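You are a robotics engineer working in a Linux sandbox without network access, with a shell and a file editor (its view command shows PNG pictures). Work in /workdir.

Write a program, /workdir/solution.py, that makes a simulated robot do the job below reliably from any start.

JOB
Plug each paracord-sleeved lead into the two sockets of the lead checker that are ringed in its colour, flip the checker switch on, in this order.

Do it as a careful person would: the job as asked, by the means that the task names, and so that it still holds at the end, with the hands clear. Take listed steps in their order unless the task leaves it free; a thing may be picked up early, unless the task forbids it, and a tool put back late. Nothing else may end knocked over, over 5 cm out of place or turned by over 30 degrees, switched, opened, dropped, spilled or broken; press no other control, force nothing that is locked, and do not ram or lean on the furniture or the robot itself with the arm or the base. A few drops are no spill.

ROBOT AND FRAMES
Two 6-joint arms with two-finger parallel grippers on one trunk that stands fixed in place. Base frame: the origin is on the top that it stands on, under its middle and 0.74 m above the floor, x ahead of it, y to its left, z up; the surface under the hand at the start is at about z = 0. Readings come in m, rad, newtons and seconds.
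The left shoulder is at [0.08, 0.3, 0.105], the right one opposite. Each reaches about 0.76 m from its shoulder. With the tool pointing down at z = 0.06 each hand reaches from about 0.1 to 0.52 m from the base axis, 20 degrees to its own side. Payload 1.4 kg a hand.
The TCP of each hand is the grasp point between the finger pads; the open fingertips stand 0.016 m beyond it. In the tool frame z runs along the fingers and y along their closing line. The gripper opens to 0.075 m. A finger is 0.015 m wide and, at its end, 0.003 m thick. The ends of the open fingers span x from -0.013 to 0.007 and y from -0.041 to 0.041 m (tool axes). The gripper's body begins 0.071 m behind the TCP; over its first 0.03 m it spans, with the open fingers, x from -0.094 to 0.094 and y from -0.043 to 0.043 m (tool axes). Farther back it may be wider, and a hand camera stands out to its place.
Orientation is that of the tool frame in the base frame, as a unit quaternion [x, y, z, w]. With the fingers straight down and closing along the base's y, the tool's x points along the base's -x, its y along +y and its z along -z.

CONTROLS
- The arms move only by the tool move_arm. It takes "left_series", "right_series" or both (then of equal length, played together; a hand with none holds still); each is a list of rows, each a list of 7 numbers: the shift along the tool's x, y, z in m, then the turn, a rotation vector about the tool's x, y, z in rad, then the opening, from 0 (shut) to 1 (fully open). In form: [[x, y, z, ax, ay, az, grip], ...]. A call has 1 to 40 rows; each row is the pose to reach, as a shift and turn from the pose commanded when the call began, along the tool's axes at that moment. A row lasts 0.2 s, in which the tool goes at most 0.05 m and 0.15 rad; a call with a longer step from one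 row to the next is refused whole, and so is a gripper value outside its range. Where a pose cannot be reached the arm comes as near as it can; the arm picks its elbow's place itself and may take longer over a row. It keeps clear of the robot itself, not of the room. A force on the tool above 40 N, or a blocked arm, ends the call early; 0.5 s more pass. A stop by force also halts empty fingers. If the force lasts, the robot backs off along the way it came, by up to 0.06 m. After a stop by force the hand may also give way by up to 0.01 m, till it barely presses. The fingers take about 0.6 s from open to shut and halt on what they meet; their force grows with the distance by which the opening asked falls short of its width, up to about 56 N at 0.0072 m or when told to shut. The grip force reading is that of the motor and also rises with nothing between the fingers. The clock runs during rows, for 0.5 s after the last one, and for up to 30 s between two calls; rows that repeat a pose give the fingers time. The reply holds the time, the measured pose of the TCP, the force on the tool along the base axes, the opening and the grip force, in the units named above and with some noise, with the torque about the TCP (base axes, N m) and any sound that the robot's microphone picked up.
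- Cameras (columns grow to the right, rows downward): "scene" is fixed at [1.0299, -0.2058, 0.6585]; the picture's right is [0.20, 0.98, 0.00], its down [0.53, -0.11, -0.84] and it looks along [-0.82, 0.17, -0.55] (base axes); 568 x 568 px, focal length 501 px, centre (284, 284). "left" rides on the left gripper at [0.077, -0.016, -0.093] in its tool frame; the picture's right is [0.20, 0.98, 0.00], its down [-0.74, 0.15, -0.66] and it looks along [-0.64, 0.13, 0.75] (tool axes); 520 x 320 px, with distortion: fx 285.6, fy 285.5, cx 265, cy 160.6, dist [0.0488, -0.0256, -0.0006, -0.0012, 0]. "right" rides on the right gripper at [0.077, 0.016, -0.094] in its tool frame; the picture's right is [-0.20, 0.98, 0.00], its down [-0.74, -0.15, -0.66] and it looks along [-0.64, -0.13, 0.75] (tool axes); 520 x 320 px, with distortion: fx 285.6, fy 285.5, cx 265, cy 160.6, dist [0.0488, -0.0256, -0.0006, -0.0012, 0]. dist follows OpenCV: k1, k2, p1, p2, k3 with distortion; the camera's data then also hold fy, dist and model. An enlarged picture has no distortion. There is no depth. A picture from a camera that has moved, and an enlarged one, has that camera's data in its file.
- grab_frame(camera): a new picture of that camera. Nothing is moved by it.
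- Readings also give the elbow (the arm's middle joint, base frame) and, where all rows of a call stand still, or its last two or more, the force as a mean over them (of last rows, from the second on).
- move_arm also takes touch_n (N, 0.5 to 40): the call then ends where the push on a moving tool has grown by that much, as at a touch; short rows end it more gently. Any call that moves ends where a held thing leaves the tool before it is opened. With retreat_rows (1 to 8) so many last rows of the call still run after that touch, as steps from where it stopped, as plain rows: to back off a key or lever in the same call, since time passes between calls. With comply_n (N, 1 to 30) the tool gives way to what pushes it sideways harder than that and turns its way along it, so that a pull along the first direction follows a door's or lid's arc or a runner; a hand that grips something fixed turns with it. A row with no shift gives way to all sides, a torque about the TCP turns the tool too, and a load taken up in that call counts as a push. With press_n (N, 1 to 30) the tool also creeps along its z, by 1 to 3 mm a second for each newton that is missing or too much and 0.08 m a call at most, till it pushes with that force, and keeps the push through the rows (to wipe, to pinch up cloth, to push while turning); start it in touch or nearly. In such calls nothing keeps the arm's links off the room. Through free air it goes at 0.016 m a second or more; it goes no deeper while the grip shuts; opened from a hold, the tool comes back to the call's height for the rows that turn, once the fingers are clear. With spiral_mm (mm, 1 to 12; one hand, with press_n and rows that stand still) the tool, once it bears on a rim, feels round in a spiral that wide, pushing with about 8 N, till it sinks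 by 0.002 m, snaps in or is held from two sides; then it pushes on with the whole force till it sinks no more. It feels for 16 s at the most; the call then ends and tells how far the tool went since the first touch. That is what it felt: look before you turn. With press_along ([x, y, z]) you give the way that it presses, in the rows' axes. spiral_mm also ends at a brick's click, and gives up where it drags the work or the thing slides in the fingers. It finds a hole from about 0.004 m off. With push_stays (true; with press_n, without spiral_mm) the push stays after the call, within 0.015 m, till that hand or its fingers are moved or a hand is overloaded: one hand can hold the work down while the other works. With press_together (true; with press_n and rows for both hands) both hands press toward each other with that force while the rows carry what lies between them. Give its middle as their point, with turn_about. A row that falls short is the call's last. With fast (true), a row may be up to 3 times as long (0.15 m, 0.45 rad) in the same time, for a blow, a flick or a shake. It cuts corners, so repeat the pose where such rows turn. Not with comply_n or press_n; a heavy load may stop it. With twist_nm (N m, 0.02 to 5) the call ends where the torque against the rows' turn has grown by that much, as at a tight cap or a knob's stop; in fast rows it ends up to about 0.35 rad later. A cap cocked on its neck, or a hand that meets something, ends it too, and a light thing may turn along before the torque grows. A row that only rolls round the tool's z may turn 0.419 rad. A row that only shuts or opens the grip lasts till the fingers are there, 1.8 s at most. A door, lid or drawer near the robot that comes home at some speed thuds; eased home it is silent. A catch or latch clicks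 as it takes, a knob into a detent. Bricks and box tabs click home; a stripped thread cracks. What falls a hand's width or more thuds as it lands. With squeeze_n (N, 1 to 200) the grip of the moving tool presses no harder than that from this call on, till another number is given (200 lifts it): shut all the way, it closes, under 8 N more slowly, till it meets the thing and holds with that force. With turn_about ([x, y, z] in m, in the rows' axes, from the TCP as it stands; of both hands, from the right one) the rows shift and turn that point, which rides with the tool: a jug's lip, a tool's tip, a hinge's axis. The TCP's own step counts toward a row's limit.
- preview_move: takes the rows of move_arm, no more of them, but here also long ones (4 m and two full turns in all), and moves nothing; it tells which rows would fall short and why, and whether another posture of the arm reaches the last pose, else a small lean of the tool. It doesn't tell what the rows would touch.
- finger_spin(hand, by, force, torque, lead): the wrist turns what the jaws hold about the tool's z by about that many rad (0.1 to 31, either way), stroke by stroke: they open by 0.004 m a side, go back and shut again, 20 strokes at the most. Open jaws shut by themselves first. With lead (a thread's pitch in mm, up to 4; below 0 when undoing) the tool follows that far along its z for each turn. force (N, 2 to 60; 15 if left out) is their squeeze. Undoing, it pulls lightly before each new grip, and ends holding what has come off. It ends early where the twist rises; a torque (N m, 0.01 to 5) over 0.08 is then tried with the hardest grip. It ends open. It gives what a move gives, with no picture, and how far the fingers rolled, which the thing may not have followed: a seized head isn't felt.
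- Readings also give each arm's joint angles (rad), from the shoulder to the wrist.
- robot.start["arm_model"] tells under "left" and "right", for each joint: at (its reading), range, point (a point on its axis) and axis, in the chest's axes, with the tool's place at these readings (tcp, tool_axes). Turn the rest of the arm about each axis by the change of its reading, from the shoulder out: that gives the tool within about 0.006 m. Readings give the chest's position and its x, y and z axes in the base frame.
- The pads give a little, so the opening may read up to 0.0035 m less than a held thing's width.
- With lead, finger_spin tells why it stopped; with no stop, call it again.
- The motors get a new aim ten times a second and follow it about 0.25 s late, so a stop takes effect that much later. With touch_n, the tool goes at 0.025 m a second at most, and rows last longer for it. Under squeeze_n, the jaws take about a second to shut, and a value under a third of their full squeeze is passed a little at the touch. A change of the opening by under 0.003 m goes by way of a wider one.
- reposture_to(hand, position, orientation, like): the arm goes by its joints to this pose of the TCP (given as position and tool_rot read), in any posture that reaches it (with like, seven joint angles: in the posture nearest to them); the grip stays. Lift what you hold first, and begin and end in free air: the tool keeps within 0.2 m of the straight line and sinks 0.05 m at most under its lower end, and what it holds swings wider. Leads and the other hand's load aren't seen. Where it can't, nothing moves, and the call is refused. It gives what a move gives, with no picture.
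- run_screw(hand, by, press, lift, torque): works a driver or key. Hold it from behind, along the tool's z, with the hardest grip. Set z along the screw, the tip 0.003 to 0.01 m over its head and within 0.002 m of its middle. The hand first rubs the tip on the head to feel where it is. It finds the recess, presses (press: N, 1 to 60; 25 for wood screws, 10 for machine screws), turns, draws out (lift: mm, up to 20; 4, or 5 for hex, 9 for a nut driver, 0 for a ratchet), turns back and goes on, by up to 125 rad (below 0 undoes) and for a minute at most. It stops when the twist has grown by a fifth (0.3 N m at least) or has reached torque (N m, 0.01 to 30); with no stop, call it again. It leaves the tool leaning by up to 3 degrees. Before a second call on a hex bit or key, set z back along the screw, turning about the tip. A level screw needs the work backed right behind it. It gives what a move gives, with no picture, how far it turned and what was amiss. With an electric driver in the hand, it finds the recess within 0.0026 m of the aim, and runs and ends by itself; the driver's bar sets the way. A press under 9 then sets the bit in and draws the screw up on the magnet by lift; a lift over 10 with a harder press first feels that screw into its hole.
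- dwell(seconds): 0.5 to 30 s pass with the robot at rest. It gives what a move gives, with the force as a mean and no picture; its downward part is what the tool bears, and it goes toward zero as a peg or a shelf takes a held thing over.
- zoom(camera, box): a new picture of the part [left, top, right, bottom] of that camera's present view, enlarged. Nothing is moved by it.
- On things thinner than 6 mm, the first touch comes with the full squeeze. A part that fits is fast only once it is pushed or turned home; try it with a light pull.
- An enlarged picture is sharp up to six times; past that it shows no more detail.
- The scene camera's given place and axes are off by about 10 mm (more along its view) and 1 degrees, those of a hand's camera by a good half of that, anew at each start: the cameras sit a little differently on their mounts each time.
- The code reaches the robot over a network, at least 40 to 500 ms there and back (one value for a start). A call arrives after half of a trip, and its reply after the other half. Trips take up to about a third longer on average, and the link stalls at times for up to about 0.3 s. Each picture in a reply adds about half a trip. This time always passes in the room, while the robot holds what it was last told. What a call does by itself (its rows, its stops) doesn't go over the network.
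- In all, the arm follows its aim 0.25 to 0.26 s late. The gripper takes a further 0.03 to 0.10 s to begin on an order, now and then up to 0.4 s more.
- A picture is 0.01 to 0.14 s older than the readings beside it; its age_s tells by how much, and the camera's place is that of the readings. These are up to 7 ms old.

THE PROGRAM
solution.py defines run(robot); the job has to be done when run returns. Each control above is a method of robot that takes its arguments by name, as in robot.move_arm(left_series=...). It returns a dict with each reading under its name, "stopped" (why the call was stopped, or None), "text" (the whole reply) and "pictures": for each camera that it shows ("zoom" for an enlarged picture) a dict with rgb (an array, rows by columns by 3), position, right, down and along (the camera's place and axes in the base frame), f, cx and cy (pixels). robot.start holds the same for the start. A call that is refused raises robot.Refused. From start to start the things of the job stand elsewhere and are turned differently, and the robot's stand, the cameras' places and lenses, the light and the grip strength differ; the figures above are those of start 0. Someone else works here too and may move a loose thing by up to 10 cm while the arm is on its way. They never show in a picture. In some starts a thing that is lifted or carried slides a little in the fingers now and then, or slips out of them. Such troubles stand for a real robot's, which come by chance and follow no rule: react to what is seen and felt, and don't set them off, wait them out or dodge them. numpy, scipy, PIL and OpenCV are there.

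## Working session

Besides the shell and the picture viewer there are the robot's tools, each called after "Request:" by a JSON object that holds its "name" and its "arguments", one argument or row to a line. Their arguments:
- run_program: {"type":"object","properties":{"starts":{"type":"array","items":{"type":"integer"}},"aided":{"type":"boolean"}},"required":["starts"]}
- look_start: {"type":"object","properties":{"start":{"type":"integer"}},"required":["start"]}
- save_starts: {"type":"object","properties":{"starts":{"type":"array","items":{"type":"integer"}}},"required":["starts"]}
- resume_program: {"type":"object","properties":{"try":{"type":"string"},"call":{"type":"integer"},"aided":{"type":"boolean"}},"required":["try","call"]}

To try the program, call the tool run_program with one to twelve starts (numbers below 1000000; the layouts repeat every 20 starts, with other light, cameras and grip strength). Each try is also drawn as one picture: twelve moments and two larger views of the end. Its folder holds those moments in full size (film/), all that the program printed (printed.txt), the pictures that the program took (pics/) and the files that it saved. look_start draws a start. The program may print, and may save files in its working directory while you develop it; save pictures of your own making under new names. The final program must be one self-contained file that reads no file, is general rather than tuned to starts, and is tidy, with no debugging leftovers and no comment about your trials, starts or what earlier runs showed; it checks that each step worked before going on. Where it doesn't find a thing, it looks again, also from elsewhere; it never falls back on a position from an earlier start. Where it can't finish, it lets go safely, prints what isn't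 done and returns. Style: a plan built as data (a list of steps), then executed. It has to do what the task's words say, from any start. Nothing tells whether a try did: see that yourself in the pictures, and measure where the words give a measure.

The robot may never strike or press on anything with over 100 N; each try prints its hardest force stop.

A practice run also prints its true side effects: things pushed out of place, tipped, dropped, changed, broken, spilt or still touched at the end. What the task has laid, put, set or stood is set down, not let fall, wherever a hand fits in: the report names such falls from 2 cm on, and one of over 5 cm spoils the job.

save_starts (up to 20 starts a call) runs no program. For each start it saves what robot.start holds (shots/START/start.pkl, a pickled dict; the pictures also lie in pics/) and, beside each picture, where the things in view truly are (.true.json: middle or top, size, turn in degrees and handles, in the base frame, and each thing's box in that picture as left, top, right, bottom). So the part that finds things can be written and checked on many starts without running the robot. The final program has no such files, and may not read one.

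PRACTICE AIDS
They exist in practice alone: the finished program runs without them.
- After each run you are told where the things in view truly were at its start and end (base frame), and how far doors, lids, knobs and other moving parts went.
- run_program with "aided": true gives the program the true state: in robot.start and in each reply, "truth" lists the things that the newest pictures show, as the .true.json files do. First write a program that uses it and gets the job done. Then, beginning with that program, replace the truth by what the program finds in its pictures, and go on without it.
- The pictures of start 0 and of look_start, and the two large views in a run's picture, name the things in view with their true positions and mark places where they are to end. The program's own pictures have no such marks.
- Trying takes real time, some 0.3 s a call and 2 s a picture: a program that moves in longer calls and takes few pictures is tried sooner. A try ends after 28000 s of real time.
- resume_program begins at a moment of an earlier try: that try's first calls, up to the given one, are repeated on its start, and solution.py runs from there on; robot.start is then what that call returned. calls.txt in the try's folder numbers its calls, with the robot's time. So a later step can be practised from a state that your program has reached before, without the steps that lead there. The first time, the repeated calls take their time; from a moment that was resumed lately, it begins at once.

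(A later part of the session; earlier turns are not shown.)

```bash
cd /workdir && ls -la . src runs && cat mk.sh && cat src/a_base.py
```

```text
.:
total 4208
drwxr-xr-x  8 agent agent    4096 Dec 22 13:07 .
drwxr-xr-x 22 root  root     4096 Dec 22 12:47 ..
-rw-r--r--  1 agent agent 1764471 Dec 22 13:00 cal.pkl
-rw-r--r--  1 agent agent    2096 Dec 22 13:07 dev.py
-rw-r--r--  1 agent agent 1496719 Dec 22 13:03 lin.pkl
-rwxr-xr-x  1 agent agent     195 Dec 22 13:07 mk.sh
-rw-r--r--  1 agent agent     447 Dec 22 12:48 mont.py
drwxr-xr-x  2 agent agent    4096 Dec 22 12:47 pics
-rw-r--r--  1 agent agent  889149 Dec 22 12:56 reg.pkl
drwxr-xr-x  8 agent agent    4096 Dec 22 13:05 runs
drwxr-xr-x 22 agent agent    4096 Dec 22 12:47 shots
-rw-r--r--  1 agent agent   49160 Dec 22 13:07 solution.py
drwxr-xr-x  2 agent agent    4096 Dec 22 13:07 src
drwxr-xr-x  3 agent agent    4096 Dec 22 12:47 start0
-rw-r--r--  1 agent agent    1233 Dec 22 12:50 t1.py
-rw-r--r--  1 agent agent    2051 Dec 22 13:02 t10.py
-rw-r--r--  1 agent agent    1478 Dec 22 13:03 t11.py
-rw-r--r--  1 agent agent     737 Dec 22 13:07 t12.py
-rw-r--r--  1 agent agent    1048 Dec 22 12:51 t2.py
-rw-r--r--  1 agent agent    1099 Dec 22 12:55 t3.py
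-rw-r--r--  1 agent agent    1088 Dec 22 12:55 t4.py
-rw-r--r--  1 agent agent     993 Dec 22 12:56 t5.py
-rw-r--r--  1 agent agent    2931 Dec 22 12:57 t6.py
-rw-r--r--  1 agent agent    2147 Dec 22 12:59 t7.py
-rw-r--r--  1 agent agent    1560 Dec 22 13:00 t8.py
-rw-r--r--  1 agent agent     915 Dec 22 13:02 t9.py
-rw-r--r--  1 agent agent     903 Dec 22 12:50 tile.py
drwxr-xr-x  2 agent agent    4096 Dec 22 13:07 v

runs:
total 32
drwxr-xr-x 8 agent agent 4096 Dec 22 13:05 .
drwxr-xr-x 8 agent agent 4096 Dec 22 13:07 ..
drwxr-xr-x 4 agent agent 4096 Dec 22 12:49 002_start0
drwxr-xr-x 4 agent agent 4096 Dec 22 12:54 003_start0
drwxr-xr-x 4 agent agent 4096 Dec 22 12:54 003_start2
drwxr-xr-x 4 agent agent 4096 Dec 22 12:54 003_start3
drwxr-xr-x 4 agent agent 4096 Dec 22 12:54 003_start5
drwxr-xr-x 4 agent agent 4096 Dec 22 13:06 004_start13

src:
total 72
drwxr-xr-x 2 agent agent  4096 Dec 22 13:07 .
drwxr-xr-x 8 agent agent  4096 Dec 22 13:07 ..
-rw-r--r-- 1 agent agent  5343 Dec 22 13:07 a_base.py
-rw-r--r-- 1 agent agent 19190 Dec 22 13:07 b_vision.py
-rw-r--r-- 1 agent agent 13924 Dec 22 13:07 c_arm.py
-rw-r--r-- 1 agent agent  8925 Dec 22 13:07 d_job.py
-rw-r--r-- 1 agent agent  1549 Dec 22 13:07 y_dev.py
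-rw-r--r-- 1 agent agent   229 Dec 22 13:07 z_exp1.py
#!/bin/bash
cd /workdir; cat src/[a-w]_*.py > solution.py
if [ -n "$1" ]; then cat src/y_dev.py src/z_$1.py >> solution.py; fi
python3 -c "import ast;ast.parse(open('solution.py').read())"; date
"""Plugs five leads into the lead checker and switches the checker on."""
import itertools
import math

import cv2
import numpy as np
from scipy import ndimage
from scipy.optimize import least_squares
from scipy.spatial.transform import Rotation

SIDES = ("left", "right")
EX, EY, EZ = np.eye(3)
TOOL_DOWN = np.diag([-1.0, 1.0, -1.0])


# ---------------------------------------------------------------- geometry

def unit(v):
    v = np.asarray(v, float)
    return v / np.linalg.norm(v, axis=-1, keepdims=True)


def rot(vector):
    return cv2.Rodrigues(np.asarray(vector, float))[0]


def rotvec(matrix):
    return Rotation.from_matrix(matrix).as_rotvec()


def wrap(angle):
    return (angle + math.pi) % (2 * math.pi) - math.pi


def heading(angle):
    return np.array([math.cos(angle), math.sin(angle), 0.0])


def attitude(yaw=0.0, roll=0.0, pitch=0.0):
    """Fingers down with the camera toward -x, then pitched, rolled and yawed."""
    return rot(yaw * EZ) @ rot(roll * EX) @ rot(pitch * EY) @ TOOL_DOWN


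class Pose:
    """A rigid placement: rotation matrix R and position p."""

    def __init__(self, R, p):
        self.R, self.p = np.asarray(R, float), np.asarray(p, float)

    def __matmul__(self, other):
        return Pose(self.R @ other.R, self.R @ other.p + self.p)

    def __call__(self, points):
        return np.asarray(points, float) @ self.R.T + self.p

    def inverse(self):
        return Pose(self.R.T, -self.R.T @ self.p)

    def shifted(self, by):
        return Pose(self.R, self.p + by)

    def turned(self, vector, about):
        turn = rot(vector)
        return Pose(turn @ self.R, about + turn @ (self.p - about))

    def nudged(self, six):
        """This pose shifted and turned a little along its own axes."""
        return self @ Pose(rot(six[3:]), six[:3])


class Kinematics:
    """One arm. Angles: base yaw, three pitches, side tilt, roll."""

    def __init__(self, model, chest):
        used = [i for i, axis in enumerate(model["axis"]) if np.any(axis)]
        self.used = used
        self.zero = np.array([0, 0, 1, 1, 1, 0]) * math.pi / 2
        place, points, axes = Pose(np.eye(3), chest), [], []
        for i, zero in zip(used, self.zero):
            point, axis = np.array(model["point"][i]), unit(model["axis"][i])
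            points.append(place(point))
            axes.append(place.R @ axis)
            turn = rot(axis * (zero - model["at"][i]))
            place = place @ Pose(turn, point - turn @ point)
        self.points, self.tcp = np.array(points), place(model["tcp"])
        self.axes = np.array([EZ, EY, EY, EY, EX, EZ])
        self.signs = np.sign(np.sum(self.axes * axes, axis=1))
        ends = (np.array(model["range"])[used] - self.zero[:, None]) * self.signs[:, None]
        self.low, self.high = ends.min(axis=1), ends.max(axis=1)
        self.base = self.points[0] * [1, 1, 0]
        self.wrist = np.array([*self.points[5, :2], self.points[4, 2]])

    def angles(self, reading):
        return (np.array(reading)[self.used] - self.zero) * self.signs

    def links(self, q):
        place, out = Pose(np.eye(3), np.zeros(3)), []
        for point, axis, angle in zip(self.points, self.axes, q):
            turn = rot(axis * angle)
            place = place @ Pose(turn, point - turn @ point)
            out.append(place)
        return out

    def forward(self, q):
        return self.links(q)[-1] @ Pose(TOOL_DOWN, self.tcp)

    def solve(self, pose):
        """Joint angles for a tool pose, or None beyond the arm's length."""
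        hand = pose.R @ TOOL_DOWN
        wrist = pose.p + hand @ (self.wrist - self.tcp) - self.base
        yaw = math.atan2(wrist[1], wrist[0])
        local = rot(-yaw * EZ) @ hand
        tilt = -math.asin(np.clip(local[1, 2], -1, 1))
        pitch = math.atan2(local[0, 2], local[2, 2])
        roll = math.atan2(local[1, 0], local[1, 1])
        shoulder, elbow, knuckle = self.points[1:4] - self.base
        drop = knuckle[2] - self.wrist[2]
        out = math.hypot(*wrist[:2]) + drop * math.sin(pitch) - shoulder[0]
        up = wrist[2] + drop * math.cos(pitch) - shoulder[2]
        upper, fore = np.linalg.norm(elbow - shoulder), np.linalg.norm(knuckle - elbow)
        cosine = (out ** 2 + up ** 2 - upper ** 2 - fore ** 2) / (2 * upper * fore)
        if abs(cosine) > 1:
            return None
        bend = math.acos(cosine)
        first = math.atan2(out, up) - math.atan2(fore * math.sin(bend), upper + fore * cosine)
        second = bend - math.atan2(*(knuckle - elbow)[::2])
        return np.array([yaw, first, second, pitch - first - second, tilt, roll])

    def margin(self, q):
        """How far, in rad, the nearest joint is from its end."""
        return -1.0 if q is None else min((q - self.low).min(), (self.high - q).min())

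    def weight_torques(self, q):
        """Rough torques of the arm's own weight about its joints."""
        links, p = self.links(q), self.points
        middles = [p[0], (p[1] + p[2]) / 2, (p[2] + p[3]) / 2, p[4], p[5], p[5] - [0.01, 0, 0.05]]
        middles = np.array([link(middle) for link, middle in zip(links, middles)])
        weights = np.array([0, 13.7, 9.8, 4.4, 3.9, 6.9])
        return np.array([np.cross(EZ, weights[j:] @ (middles[j:] - links[j](p[j]))) @ links[j].R @ self.axes[j]
                         for j in range(6)])
```

```bash
cd /workdir && cat src/b_vision.py
```

```text
# ---------------------------------------------------------------- pictures

# Paint: middle hue and half its span in degrees, least saturation.
PAINTS = {"red": (358, 20, 0.42), "yellow": (52, 18, 0.45), "green": (119, 21, 0.37),
          "teal": (184, 13, 0.48), "purple": (262, 30, 0.30), "blue": (212, 16, 0.24)}
COLOURS = [name for name in PAINTS if name != "blue"]
MAT_TINT = np.array([0.82, 1.0, 0.91])


class Lens:
    """A pinhole camera at a pose (axes: right, down, along)."""

    def __init__(self, pose, f, centre, size):
        self.pose, self.f = pose, f
        self.centre, self.size = np.array(centre, float), np.array(size)

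    @staticmethod
    def of(picture):
        axes = np.array([picture["right"], picture["down"], picture["along"]]).T
        pose = Pose(Rotation.from_matrix(axes).as_matrix(), picture["position"])
        centre = (picture["cx"] - 0.5, picture["cy"] - 0.5)
        return Lens(pose, picture["f"], centre, picture["rgb"].shape[1::-1])

    def at(self, pose):
        return Lens(pose, self.f, self.centre, self.size)

    def depth(self, points):
        return (np.asarray(points) - self.pose.p) @ self.pose.R[:, 2]

    def project(self, points):
        local = (np.asarray(points) - self.pose.p) @ self.pose.R
        return self.centre + self.f * local[..., :2] / np.maximum(local[..., 2:], 1e-3)

    def rays(self, pixels):
        flat = (np.asarray(pixels, float) - self.centre) / self.f
        return np.concatenate([flat, np.ones_like(flat[..., :1])], axis=-1) @ self.pose.R.T

    def on_level(self, pixels, z):
        rays = self.rays(pixels)
        return self.pose.p + rays * (z - self.pose.p[2]) / np.minimum(rays[..., 2:], -1e-3)

    def shows(self, points, border=0):
        pixels = self.project(points)
        return np.all((pixels >= border) & (pixels <= self.size - 1 - border), axis=-1)


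class View(Lens):
    """A white-balanced picture together with its camera."""

    def __init__(self, picture, gain):
        lens = Lens.of(picture)
        super().__init__(lens.pose, lens.f, lens.centre, lens.size)
        self.stated = lens.pose
        rgb = np.asarray(picture["rgb"], np.float32) * np.float32(gain / 255)
        self.rgb = cv2.GaussianBlur(rgb, (0, 0), 0.8)
        self.hue, self.saturation, self.value = cv2.split(cv2.cvtColor(self.rgb, cv2.COLOR_RGB2HSV))
        self.tint = self.rgb - 0.75 * self.rgb.mean(axis=2, keepdims=True)
        self.masks = {}

    def mask(self, paint):
        if paint not in self.masks:
            hue, span, least = PAINTS[paint]
            near = np.abs((self.hue - hue + 180) % 360 - 180) < span
            vivid = (self.saturation > least) & (self.saturation * self.value > 0.06)
            self.masks[paint] = (near & vivid).astype(np.float32)
        return self.masks[paint]


def white_balance(picture):
    """Channel gains that give the bench mat its usual tint."""
    rgb = cv2.blur(np.asarray(picture["rgb"], np.float32) / 255, (5, 5))
    hue, saturation, value = cv2.split(cv2.cvtColor(rgb, cv2.COLOR_RGB2HSV))
    mat = (np.abs(hue - 135) < 50) & (np.abs(saturation - 0.22) < 0.115) & (value > 0.3)
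    if mat.mean() < 0.03:
        return np.ones(3)
    return np.clip(MAT_TINT / np.median(rgb[mat] / rgb[mat][:, 1:2], axis=0), 0.85, 1.18)


def sample(image, pixels):
    """Bilinear values of an image at an array of pixels; zero outside it."""
    pixels = np.asarray(pixels, np.float32)
    grid = np.clip(pixels.reshape(-1, pixels.shape[-2], 2), -9, 9999)
    values = cv2.remap(image, grid, None, cv2.INTER_LINEAR)
    return values.reshape(pixels.shape[:-1] + image.shape[2:])


def find_edges(view, paint, pixels, normals, reach):
    """Searches along each outward normal for the place where the paint ends.

    Returns the edge pixels and which of them were found.
    """
    steps = np.arange(-int(reach) - 4, int(reach) + 5)
    lines = pixels[:, None] + steps[:, None] * normals[:, None]
    sideways = (normals[:, ::-1] * [1, -1])[:, None]
    drop = ndimage.correlate1d(sample(view.mask(paint), lines), [.25, .5, .25, 0, -.25, -.5, -.25], axis=1)
    ends = (drop > 0.6) & (drop >= ndimage.maximum_filter1d(drop, 5, axis=1)) & (np.abs(steps) <= reach)
    nearest = np.argmin(np.where(ends, np.abs(steps), 1e3), axis=1)
    one, middle, other = (sample(view.tint, lines + k * sideways) for k in (-1, 0, 1))
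    across = np.linalg.norm(np.gradient((one + middle + other) / 3, axis=1), axis=2)
    along = np.linalg.norm(other - one, axis=2) / 2
    index, rows = np.arange(len(steps)), np.arange(len(pixels))
    peak = np.argmax(across * (np.abs(index - nearest[:, None]) <= 3), axis=1).clip(1, len(steps) - 2)
    before, at, after = (across[rows, peak + k] for k in (-1, 0, 1))
    offset = steps[peak] + np.clip(0.5 * (after - before) / np.maximum(2 * at - before - after, 1e-6), -1, 1)
    edges = pixels + offset[:, None] * normals
    inside = np.all((edges > 4) & (edges < view.size - 5), axis=1)
    crisp = (at >= before) & (at >= after) & (at > 0.008) & (along[rows, peak] < 0.55 * at)
    return edges, ends.any(axis=1) & inside & crisp


def soften(errors):
    """Residuals that grow only slowly beyond one, so that outliers count little."""
    return np.sign(errors) * np.sqrt(np.log1p(errors ** 2))


# ---------------------------------------------------------------- the checker
# World frame: the foot of the middle of the checker's front plate, x out of it, z up.

SOCKET_Y = np.array([side * (0.032 + 0.036 * k) for side in (-1, 1) for k in range(5)[::side]])
SOCKET_Z = 0.034
SOCKETS = np.array([[0, y, SOCKET_Z] for y in SOCKET_Y])
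RING_RADII = (0.0145, 0.0075)
PLATE_TOP = np.array([-0.0012, 0, 0.068])
CASE_LOW, CASE_HIGH = np.array([-0.11, -0.2, 0]), np.array([0, 0.2, 0.07])
SCREWS = np.array([[x, y, 0.0707] for x in (-0.0102, -0.0998) for y in (-0.190, 0.190)])
SCREW_RADIUS = 0.003


def behind_checker(eye, points):
    """Which points the checker's case hides from the eye."""
    rays = points - eye + 1e-12
    ends = np.array([(CASE_LOW - eye) / rays, (CASE_HIGH - eye) / rays])
    return ends.min(axis=0).max(axis=-1) < np.minimum(ends.max(axis=0).min(axis=-1), 1)


def box_gaps(points, low, high):
    return np.linalg.norm(points - np.clip(points, low, high), axis=-1)


def find_rings(view):
    """Colour and middle pixel of every coloured ring with a hole."""
    rings = []
    for colour in COLOURS:
        outlines, tree = cv2.findContours(view.mask(colour).astype(np.uint8), cv2.RETR_CCOMP, cv2.CHAIN_APPROX_NONE)
        for i, hole in enumerate(outlines):
            if tree[0, i, 3] < 0 or len(outlines[tree[0, i, 3]]) < 20:
                continue
            outer = outlines[tree[0, i, 3]]
            middle, axes, _ = cv2.fitEllipse(outer)
            area = cv2.contourArea(outer)
            centred = np.linalg.norm(hole[:, 0].mean(axis=0) - middle) < 0.12 * max(axes)
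            oval = abs(area - math.pi / 4 * axes[0] * axes[1]) < 0.08 * area
            if centred and oval and 0.06 * area < cv2.contourArea(hole) < 0.55 * area:
                rings.append((colour, np.array(middle)))
    return rings


def checker_outlines(colours):
    """Painted outlines of the checker: paint, points, tangents, ways out of the paint."""
    turns = np.linspace(0, 2 * math.pi, 24, endpoint=False)[:, None]
    radial, tangent = np.cos(turns) * EY + np.sin(turns) * EZ, np.cos(turns) * EZ - np.sin(turns) * EY
    outlines = [(colour, socket + radius * radial, tangent, way * radial)
                for socket, colour in zip(SOCKETS, colours) for radius, way in zip(RING_RADII, (1, -1))]
    radial, tangent = np.roll(radial[::2], -1, axis=1), np.roll(tangent[::2], -1, axis=1)
    outlines += [("blue", screw + SCREW_RADIUS * radial, tangent, -radial) for screw in SCREWS]
    rim = np.linspace(-0.185, 0.185, 75)[:, None] * EY + PLATE_TOP
    return outlines + [("blue", rim, np.tile(EY, (len(rim), 1)), np.tile(EX - EZ, (len(rim), 1)))]


def image_normals(lens, points, tangents, outward):
    pixels = lens.project(points)
    normals = unit((lens.project(points + 1e-4 * tangents) - pixels)[:, ::-1] * [1, -1] + 1e-12)
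    way = np.sum(normals * (lens.project(points + 1e-4 * outward) - pixels), axis=1, keepdims=True)
    return pixels, np.where(way < 0, -normals, normals)


class Marks:
    """Known world points, each with the image edge on which it was seen."""

    def __init__(self, points, pixels, normals):
        self.points, self.pixels, self.normals = points, pixels, normals

    def errors(self, lens):
        return np.sum((lens.project(self.points) - self.pixels) * self.normals, axis=1)


def checker_marks(view, colours, reach):
    parts = []
    for paint, points, tangents, outward in checker_outlines(colours):
        pixels, normals = image_normals(view, points, tangents, outward)
        edges, found = find_edges(view, paint, pixels, normals, reach)
        parts.append((points[found], edges[found], normals[found]))
    return Marks(*(np.concatenate(part) for part in zip(*parts)))


def register(view, colours, doubt):
    """Corrects the view's pose by the checker in it; doubt is (m, rad) of that pose.

    Returns the marks that agree with the new pose, or None if too few do.
    """
    guess, spread = view.pose, np.repeat(doubt, 3)

    def adjust(errors, start):
        def cost(x):
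            return np.concatenate([soften(errors(view.at(guess.nudged(x * spread)))), x])
        x = least_squares(cost, start, method="lm", max_nfev=120).x
        view.pose = guess.nudged(x * spread)
        return x

    x = np.zeros(6)
    slack = 3 * view.f * (doubt[1] + doubt[0] / np.linalg.norm(SOCKETS - guess.p, axis=1))
    pairs, expected = [], view.project(SOCKETS)
    for colour, pixel in find_rings(view):
        gaps = np.linalg.norm(expected - pixel, axis=1) / slack + 9 * (np.array(colours) != colour)
        if gaps.min() < 1:
            pairs.append((SOCKETS[gaps.argmin()], pixel))
    if pairs:
        points, pixels = map(np.array, zip(*pairs))
        for scale in (10, 1):
            x = adjust(lambda lens: (lens.project(points) - pixels).ravel() / scale, x)
    for reach, scale in ((8 if pairs else 20, 3), (4, 1), (2, 0.5)):
        marks = checker_marks(view, colours, reach)
        if len(marks.points) < 30:
            view.pose = guess
            return None
        x = adjust(lambda lens: marks.errors(lens) / scale, x)
    good = np.abs(marks.errors(view)) < 1.2
    if good.mean() < 0.6 or np.abs(x).max() > 5:
        view.pose = guess
        return None
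    return Marks(marks.points[good], marks.pixels[good], marks.normals[good])


# ---------------------------------------------------------------- plugs

BARREL_HALF = 0.015
BOOT_LENGTH = 0.010
FILLET = 0.001
LARGE, SMALL = (0.0075, 0.030), (0.006, 0.014)      # barrel radius, pin length


class Plug:
    """A jack plug: the middle of its barrel and the way that its pin points."""

    def __init__(self, colour, kind, centre, axis):
        self.colour, self.kind = colour, kind
        self.radius, self.pin = kind
        self.centre, self.axis = np.array(centre, float), unit(axis)
        self.score = 0.0

    @property
    def yaw(self):
        return math.atan2(self.axis[1], self.axis[0])

    @property
    def tip(self):
        return self.centre + (BARREL_HALF + self.pin) * self.axis

    @property
    def tail(self):
        return self.centre - (BARREL_HALF + BOOT_LENGTH) * self.axis

    def moved(self, pose):
        return Plug(self.colour, self.kind, pose(self.centre), pose.R @ self.axis)

    def nudged(self, five):
        """Shifted by three lengths, then swung sideways and upward by two angles."""
        side = unit(np.array([-self.axis[1], self.axis[0], 1e-9]))
        up = unit(EZ - self.axis[2] * self.axis + 1e-9)
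        return Plug(self.colour, self.kind, self.centre + five[:3], self.axis + five[3] * side + five[4] * up)

    def outline(self, eye):
        """Points on the barrel's silhouette, with the surface normals there."""
        sight = eye - self.centre
        ahead = sight @ self.axis
        near = sight - ahead * self.axis
        distance = np.linalg.norm(near)
        near /= distance
        side = np.cross(self.axis, near)
        core, half = self.radius - FILLET, BARREL_HALF - FILLET
        graze = math.acos(min(self.radius / distance, 0.9))
        lengthwise = np.linspace(-0.92, 0.92, 20)[:, None] * half * self.axis
        points, normals = [], []
        for way in (-1, 1):
            normal = math.cos(graze) * near + way * math.sin(graze) * side
            points.append(self.centre + lengthwise + core * normal)
            normals.append(np.tile(normal, (len(lengthwise), 1)))
            turns = np.linspace(-1.25, 1.25, 12)[:, None] + math.pi * (way * ahead > half)
            radial = np.cos(turns) * near + np.sin(turns) * side
            rim = self.centre + way * half * self.axis + core * radial
            normal = unit(np.cross(np.cos(turns) * side - np.sin(turns) * near, rim - eye))
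            points.append(rim)
            normals.append(normal * np.sign(normal @ self.axis * way)[:, None])
        normals = np.concatenate(normals)
        return np.concatenate(points) + FILLET * normals, normals


def barrel_edges(view, plug, reach):
    """Finds the barrel's edges; returns a function from a plug to its pixel errors."""
    points, outward = plug.outline(view.pose.p)
    pixels, normals = image_normals(view, points, np.cross(outward, unit(points - view.pose.p)), outward)
    reach = np.clip(reach * view.f / max(view.depth(plug.centre), 0.03), 2, 60)
    edges, found = find_edges(view, plug.colour, pixels, normals, reach)

    def errors(trial):
        seen = view.project(trial.outline(view.pose.p)[0][found])
        return np.sum((seen - edges[found]) * normals[found], axis=1)
    return errors


def fit_plug(views, guess, doubt, reaches=(0.004, 0.002, 0.001)):
    """Fits a plug to its outlines in the views; doubt holds the five spreads of the guess.

    Its score is the share of the outline that agrees, in the worst view.
    """
    x, plug = np.zeros(5), guess
    for reach in reaches:
        finders = [barrel_edges(view, plug, reach) for view in views]
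        scales = [max(0.5, 0.15 * reach * view.f / max(view.depth(plug.centre), 0.03)) for view in views]

        def cost(x):
            trial = guess.nudged(x * doubt)
            return np.concatenate([soften(errors(trial) / scale) for errors, scale in zip(finders, scales)] + [x])
        x = least_squares(cost, x, method="lm", max_nfev=60).x
        plug = guess.nudged(x * doubt)
    count = len(plug.outline(views[0].pose.p)[0])
    plug.score = min(np.sum(np.abs(errors(plug)) < 2 * scale) for errors, scale in zip(finders, scales)) / count
    return plug


def solid_mask(view, colour, width):
    """The colour's mask, filled where a highlight or another cord lies on it."""
    def closed(share):
        size = int(share * width) * 2 + 1
        disc = cv2.getStructuringElement(cv2.MORPH_ELLIPSE, (size, size))
        return cv2.morphologyEx(view.mask(colour), cv2.MORPH_CLOSE, disc)
    others = cv2.dilate(sum(view.mask(other) for other in COLOURS if other != colour), np.ones((5, 5)))
    return np.maximum(closed(0.12), closed(0.45) * (others > 0))


def likeness(view, mask, radius, centres, axes):
    """How well plugs at these places explain the picture: barrel, bare rim, dark boot, cord."""
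    sight = unit(centres - view.pose.p)
    side = np.cross(axes, sight)
    sine = np.linalg.norm(side, axis=-1, keepdims=True)
    side, cap = side / sine, radius * np.sqrt(1.0001 - sine ** 2) / sine

    def mean(image, lengths, widths, beyond=0):
        spots = [centres + (length + beyond * cap) * axes + width * radius * side
                 for length in lengths for width in widths]
        return sample(image, view.project(np.stack(spots, axis=1))).mean(axis=1)

    lengths = np.linspace(-0.9, 0.9, 7) * BARREL_HALF
    end = BARREL_HALF + 0.003
    rim = (2 * mean(mask, lengths, (-1.4, 1.4)) + mean(mask, [end], (-.7, 0, .7), 1)
           + mean(mask, [-end], (-.75, .75), -1)) / 4
    shape = mean(mask, lengths, (-0.7, 0, 0.7)) - rim
    cord = end + BOOT_LENGTH + np.array([0, 0.003, 0.006, 0.009])
    boot = BARREL_HALF + np.array([0.005, 0.007, 0.0085])
    light = mean(view.value, lengths, (-0.5, 0, 0.5)) + 1e-3
    dark = (mean(view.value, boot, [0]) - mean(view.value, -boot, [0])) / light
    return shape, mean(mask, -cord, (-.15, .15)) - mean(mask, cord, (-.15, .15)) + np.clip(1.5 * dark, -1, 1)


def find_plugs(view, colour, kind, wanted):
    """The plugs of a colour that lie on the table at places for which wanted(places) holds."""
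    radius = level = kind[0]
    rows, columns = np.nonzero(view.mask(colour))
    if len(rows) < 20:
        return []
    scale = view.f / view.depth(view.on_level(np.stack([columns, rows], axis=1), level))
    mask = solid_mask(view, colour, np.clip(2 * radius * np.median(scale), 0, 80))
    depth = cv2.distanceTransform(mask.astype(np.uint8), cv2.DIST_L2, 5)
    rows, columns = np.nonzero(depth > 1.9)
    spots = view.on_level(np.stack([columns, rows], axis=1), level)
    thick = depth[rows, columns] * view.depth(spots) / view.f / radius
    keep = (thick > 0.68) & (thick < 2.5) & wanted(spots) & ~behind_checker(view.pose.p, spots)
    spots, thick = spots[keep], thick[keep]
    shifts = np.array([[x, y, 0] for x in np.arange(-4, 5) * 0.003 for y in np.arange(-4, 5) * 0.003])
    ways = np.array([heading(angle) for angle in np.linspace(0, 2 * math.pi, 36, endpoint=False)])
    shifts, ways = np.repeat(shifts, len(ways), axis=0), np.tile(ways, (len(shifts), 1))
    plugs = []
    for _ in range(12):
        if not len(spots):
            break
        near = np.linalg.norm(spots - spots[thick.argmax()], axis=1) < 0.014
        centres = spots[near].mean(axis=0) + shifts
        shape, way = likeness(view, mask, radius, centres, ways)
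        best = np.argmax(shape + 0.12 * way)
        if shape[best] > 0.5:
            guess = Plug(colour, kind, centres[best], ways[best])
            plug = fit_plug([view], guess, np.array([0.004, 0.004, 0.0002, 0.2, 0.02]), (0.003, 0.0015))
            shape, way = likeness(view, mask, radius, plug.centre[None], plug.axis[None])
            plug.axis = plug.axis * (1 if way[0] > 0 else -1)
            plug.score = (plug.score + shape[0] + min(abs(way[0]), 1)) / 3
            near |= segment_gaps(spots, plug.centre - 0.014 * plug.axis, plug.centre + 0.014 * plug.axis) < radius
            plugs.append(plug)
        spots, thick = spots[~near], thick[~near]
    return distinct([plug for plug in plugs if plug.score > 0.5])


def distinct(plugs):
    kept = []
    for plug in sorted(plugs, key=lambda plug: -plug.score):
        if all(segment_gaps(plug.centre, other.tail, other.tip) > 1.3 * plug.radius for other in kept):
            kept.append(plug)
    return kept


def segment_gaps(points, start, end):
    way = end - start
    share = np.clip((points - start) @ way / (way @ way + 1e-12), 0, 1)
    return np.linalg.norm(points - start - np.multiply.outer(share, way), axis=-1)
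```

```bash
cd /workdir && cat src/c_arm.py
```

```text
# ---------------------------------------------------------------- an arm

FULL_OPENING = 0.075
FINGER_END = 0.016
FINGER_CORNER = np.array([0.0065, 0.0012, 0.0158])      # y counts from the pad outward
CRUISE_Z = 0.135

# How an arm departs from its readings: usual value and spread of each term.
ERROR_TERMS = np.array(
    [(0, .03), (0, .03), (0, .003), (0, .006), (-.02, .007), (0, .03)]              # its stand
    + [(0, 1e-6), (.01, .012), (0, .008), (0, .04), (0, .035), (0, .035)]           # joint zeros
    + [(0, .005)] * 3 + [(0, .005)] * 3                                             # camera mount
    + [(.0006, .0004), (.0006, .0004), (.009, .004), (.008, .006)]                  # give per N m
    + [(.0018, .0005), (.002, .003)]                                                # play
    + [(0, .002), (0, .002)])                                                       # wrist offset


class Setback(Exception):
    """A step did not work out this time."""


class Arm:
    """Moves one arm in the world frame, and learns from its camera where it truly is."""

    def __init__(self, robot, side):
        start = robot.start
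        self.robot, self.side = robot, side
        self.kin = Kinematics(start["arm_model"][side], start["chest position"])
        self.lens = Lens.of(start["pictures"][side])
        self.gain = white_balance(start["pictures"][side])
        self.origin = Pose(np.eye(3), np.zeros(3))
        self.errors = np.zeros(len(ERROR_TERMS))
        self.sightings, self.corners = [], None
        self.q = self.kin.angles(start[f"{side}_joint angles"])
        self.play = np.zeros(6)
        self.read(start)
        self.mount = self.reading.inverse() @ self.lens.pose
        self.opening = self.width

    # -- where it is

    def read(self, reply):
        q = self.kin.angles(reply[f"{self.side}_joint angles"])
        self.play = np.clip(self.play + (q - self.q) / 0.002, -1, 1)
        self.q = q
        self.reading = Pose(self.kin.forward(q).R, reply[f"{self.side}_position"])
        self.width = reply[f"{self.side}_gripper_width"]
        self.force = self.origin.R @ reply.get(f"{self.side}_mean force", reply[f"{self.side}_ft_force"])

    def posture(self):
        q = self.kin.solve(self.reading)
        q = self.q if q is None or np.abs(q - self.q).max() > 0.02 else q
        return q, self.kin.weight_torques(q), self.play

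    def stand(self, errors):
        turn, base = rot(errors[3:6]), self.kin.points[0]
        return self.origin @ Pose(turn, errors[:3] + base - turn @ base)

    @staticmethod
    def bend(errors, torques, play):
        """True joint angles less the readings."""
        bend = errors[6:12] - play * [errors[22], 4e-4, 2e-4, 2e-4, 4e-4, 4e-4]
        bend[1:5] += errors[18:22] * torques[1:5]
        bend[4] += errors[23] * math.tanh(torques[4] / 0.05)
        return bend

    @staticmethod
    def skew(errors, q):
        return rot(q[0] * EZ)[:, :2] @ errors[24:26]

    def tool_at(self, errors, q, torques, play):
        true = self.kin.forward(q + self.bend(errors, torques, play))
        return self.stand(errors) @ true.shifted(self.skew(errors, q))

    def pose_of(self, q):
        return self.tool_at(self.errors, q, self.kin.weight_torques(q), np.zeros(6))

    @property
    def pose(self):
        return self.tool_at(self.errors, *self.posture())

    @property
    def camera(self):
        """The camera's pose in the tool frame."""
        return self.mount.nudged(self.errors[12:18])

    @property
    def base(self):
        return self.stand(self.errors)(self.kin.base)

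    def angles_for(self, pose, rounds=2):
        """The joint readings at which the tool truly has this pose, or None."""
        pose = self.stand(self.errors).inverse() @ pose
        q = self.kin.solve(pose)
        if q is None:
            return None
        q = q - self.errors[6:12]
        for _ in range(rounds):
            true = self.kin.solve(pose.shifted(-self.skew(self.errors, q)))
            if true is None:
                return None
            q = true - self.bend(self.errors, self.kin.weight_torques(q), np.zeros(6))
        return q

    def reaches(self, pose, spare=0.05):
        """Whether the joints allow this pose, with the hand clear of its own arm."""
        q = self.angles_for(pose, rounds=0)
        if self.kin.margin(q) < spare or q[2] < -1.05:
            return False
        links = self.kin.links(q)
        parts = (links[-1] @ Pose(TOOL_DOWN, self.kin.tcp))([self.mount.p * 1.1, [0, 0, -0.06]])
        shoulder, elbow = links[1](self.kin.points[1:3])
        return min(segment_gaps(parts, self.kin.base, shoulder).min() - 0.07,
                   segment_gaps(parts, shoulder, elbow).min() - 0.06) > 0

    def leaned(self, pose, spare=0.05):
        """The pose, leaning as little as is needed to reach it; None if no lean will do."""
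        hinge = unit(np.cross(pose.p - self.base, EZ))
        way = 1 if np.linalg.norm((pose.p - self.base)[:2]) > 0.2 else -1
        for lean in np.concatenate([way * np.arange(0, 0.9, 0.03), -way * np.arange(0.03, 0.9, 0.03)]):
            trial = pose.turned(hinge * lean, pose.p)
            if self.reaches(trial, spare):
                return trial
        return None

    # -- what it sees

    def look(self, point=None, radius=None):
        """A picture from the hand, enlarged to this radius round a point if one is given."""
        pose = self.pose @ self.camera
        view = photograph(self.robot, self.side, self.lens.at(pose), self.gain, point, radius)
        view.posture = self.posture()
        return view

    def remember(self, view, marks, noise):
        """Keeps what marks (good to noise pixels each) tell about the camera's pose."""
        errors = marks.errors(view)
        slopes = np.array([marks.errors(view.at(view.pose.nudged(step))) - errors for step in 1e-6 * np.eye(6)])
        basis, slopes = np.linalg.qr(slopes.T / 1e-6 / noise)
        wobble = slopes * np.repeat([0.0003, 0.0008], 3)
        whiten = np.linalg.inv(np.linalg.cholesky(np.eye(len(slopes)) + wobble @ wobble.T))
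        self.sightings.append((view.posture, view.pose.inverse(), whiten @ slopes, whiten @ basis.T @ errors / noise))

    def calibrate(self):
        usual, spread = ERROR_TERMS.T

        def cost(x, limit):
            errors = usual + x * spread
            camera, parts = self.mount.nudged(errors[12:18]), [x]
            for posture, inverse, slopes, offsets in self.sightings:
                off = inverse @ self.tool_at(errors, *posture) @ camera
                misfit = slopes @ np.concatenate([off.p, cv2.Rodrigues(off.R)[0][:, 0]]) + offsets
                parts.append(limit * soften(misfit / limit))
            if self.corners is not None:
                lens, points, pixels = self.corners
                parts.append((lens.at(camera).project(points) - pixels).ravel() / 0.7)
            return np.concatenate(parts)

        x = (self.errors - usual) / spread
        for limit in (100, 2.5) if len(self.sightings) < 6 else (2.5,):
            x = least_squares(cost, x, args=(limit,), diff_step=None, x_scale=1.0, ftol=1e-3, max_nfev=12,
                              jac=lambda x, limit: slopes_of(lambda x: cost(x, limit), x)).x
        self.errors = usual + x * spread

    # -- how it moves

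    def send(self, angles, **options):
        """Goes through these joint readings, a row each; returns why it ended early, or None."""
        aim = self.reading
        for first in range(0, len(angles), 40):
            inverse, rows = aim.inverse(), []
            for q in angles[first:first + 40]:
                aim = self.kin.forward(q)
                step = inverse @ aim
                rows.append([*map(float, step.p), *map(float, rotvec(step.R)), self.grip])
            trouble = self.command(rows, **options)
            if trouble:
                return trouble
        return None

    @property
    def grip(self):
        return float(np.clip(self.opening / FULL_OPENING, 0, 1))

    def command(self, rows, **options):
        try:
            reply = self.robot.move_arm(**{f"{self.side}_series": rows}, **options)
        except self.robot.Refused as refusal:
            raise Setback(f"a move was refused ({refusal})") from refusal
        self.read(reply)
        return reply["stopped"] or next((key for key in reply if "out of reach" in key), None)

    def pause(self, rows=3, **options):
        return self.command([[0, 0, 0, 0, 0, 0, self.grip]] * rows, **options)

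    def set_opening(self, opening, **options):
        self.opening = opening
        return self.pause(4, **options)

    def track(self, goals, stride):
        """Joint readings along straight lines through the goals, leaning where the wrist must."""
        here = self.posture()[0]
        angles, start = [here], self.pose_of(here)
        for goal in goals:
            first, last = angles[-1], self.angles_for(goal)
            if self.kin.margin(last) < 0:
                raise Setback("a pose is out of reach")
            turn = rotvec(goal.R @ start.R.T)
            wide = np.abs(last - first)[3:].max() > 0.8
            count = int(max(np.linalg.norm(goal.p - start.p) / 0.02, np.abs(last - first).max() / 0.15)) + 1
            for share in np.arange(1, count) / count:
                R = self.pose_of(first + share * (last - first)).R if wide else rot(share * turn) @ start.R
                between = self.leaned(Pose(R, start.p + share * (goal.p - start.p)), spare=0.015)
                q = None if between is None else self.angles_for(between)
                if q is not None:
                    angles.append(q)
            angles.append(last)
            start = goal
        return self.paced(np.array(angles), stride)

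    def paced(self, angles, stride):
        """Resamples a joint path into rows of at most stride metres, easing in and out."""
        poses = [self.kin.forward(q) for q in angles]
        efforts = [max(np.linalg.norm(b.p - a.p) / stride, np.linalg.norm(rotvec(b.R @ a.R.T)) / 0.12,
                       np.abs(dq).max() / 0.16, 1e-6) for a, b, dq in zip(poses, poses[1:], np.diff(angles, axis=0))]
        marks = np.concatenate([[0], np.cumsum(efforts)])
        steps = np.cumsum([0.5] + [1] * int(marks[-1]) + [0.5])
        return list(np.array([np.interp(steps / steps[-1] * marks[-1], marks, joint) for joint in angles.T]).T)

    def glide(self, *goals, stride=0.03, settle=False):
        """Goes through the goals; with settle, a fading shake frees the joints of their friction."""
        angles = self.track(goals, stride)
        shake = np.array([.006, .006, -.006, .008, .008, .008])
        ending = [shake * (1 - i // 2 / 7) * (-1) ** (i // 2) for i in range(14)] if settle else []
        trouble = self.send(angles + [angles[-1] + offset for offset in ending + [0, 0]])
        if settle:
            self.play = np.zeros(6)
        if trouble:
            raise Setback(f"the {self.side} arm stopped early ({trouble})")

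    def above(self, pose, z):
        raised = self.leaned(pose.shifted(max(z - pose.p[2], 0) * EZ))
        if raised is None:
            raise Setback("there is no way up from a pose")
        return raised

    def travel(self, goal, settle=False):
        """Takes the empty hand to a pose, over everything on the table."""
        here = self.pose
        if np.linalg.norm((goal.p - here.p)[:2]) < 0.03 and np.linalg.norm(rotvec(goal.R @ here.R.T)) < 0.35:
            self.glide(goal, settle=settle)
        else:
            self.glide(self.above(here, CRUISE_Z), self.above(goal, CRUISE_Z), goal, stride=0.04, settle=settle)

    def park(self):
        """Draws the arm back to where it hides nothing from the scene camera."""
        goal = Pose(self.origin.R @ attitude(pitch=-0.45), self.base + self.origin.R @ [0.2, 0, 0.2])
        if np.linalg.norm(goal.p - self.pose.p) > 0.02:
            self.travel(goal)


def slopes_of(function, x):
    middle = function(x)
    return np.array([function(x + step) - middle for step in 0.02 * np.eye(len(x))]).T / 0.02


def photograph(robot, camera, lens, gain, point=None, radius=None):
    """An undistorted picture from a camera at lens, of all that it sees or of a point's surroundings."""
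    half, middle = lens.size / 2, lens.size / 2
    if point is not None:
        share = radius * lens.f / max(lens.depth(point), 0.02) / half.min()
        half = half * np.clip(share, 1 / 6, 1)
        middle = np.clip(lens.project(point) + 0.5, half, lens.size - half)
    box = [int(round(edge)) for edge in (*(middle - half), *(middle + half))]
    view = View(robot.zoom(camera=camera, box=box)["pictures"]["zoom"], gain)
    view.pose = lens.pose
    return view


def finger_corners(width):
    return np.array([FINGER_CORNER * [1, way, 1] + way * width / 2 * EY for way in (-1, 1)])


def find_finger_corners(views, lens, points):
    """The fingers' front corners in pictures that differ only in their background."""
    light = np.max([view.value / np.percentile(view.value, 70) for view in views], axis=0)
    dark = cv2.morphologyEx((light < 0.6).astype(np.uint8), cv2.MORPH_OPEN, np.ones((3, 3)))
    labels = cv2.connectedComponents(dark)[1]
    pixels = np.argwhere(np.isin(labels, labels[-3][labels[-3] > 0]))[:, ::-1]
    corners = []
    for point in points:
        expected = lens.project(point)
        way = unit(expected - lens.project(point - [0.005, 0, 0.01]))
        near = pixels[np.linalg.norm(pixels - expected, axis=1) < 0.025 * lens.f / lens.depth(point)]
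        if len(near) < 50:
            return None
        ahead = near @ way
        corners.append(near[ahead > ahead.max() - 3].mean(axis=0) + 1.5 * way)
    shifts = np.array(corners) - lens.project(points)
    span = np.linalg.norm(corners[0] - corners[1])
    return np.array(corners) if np.linalg.norm(shifts[0] - shifts[1]) < 0.16 * span else None
```

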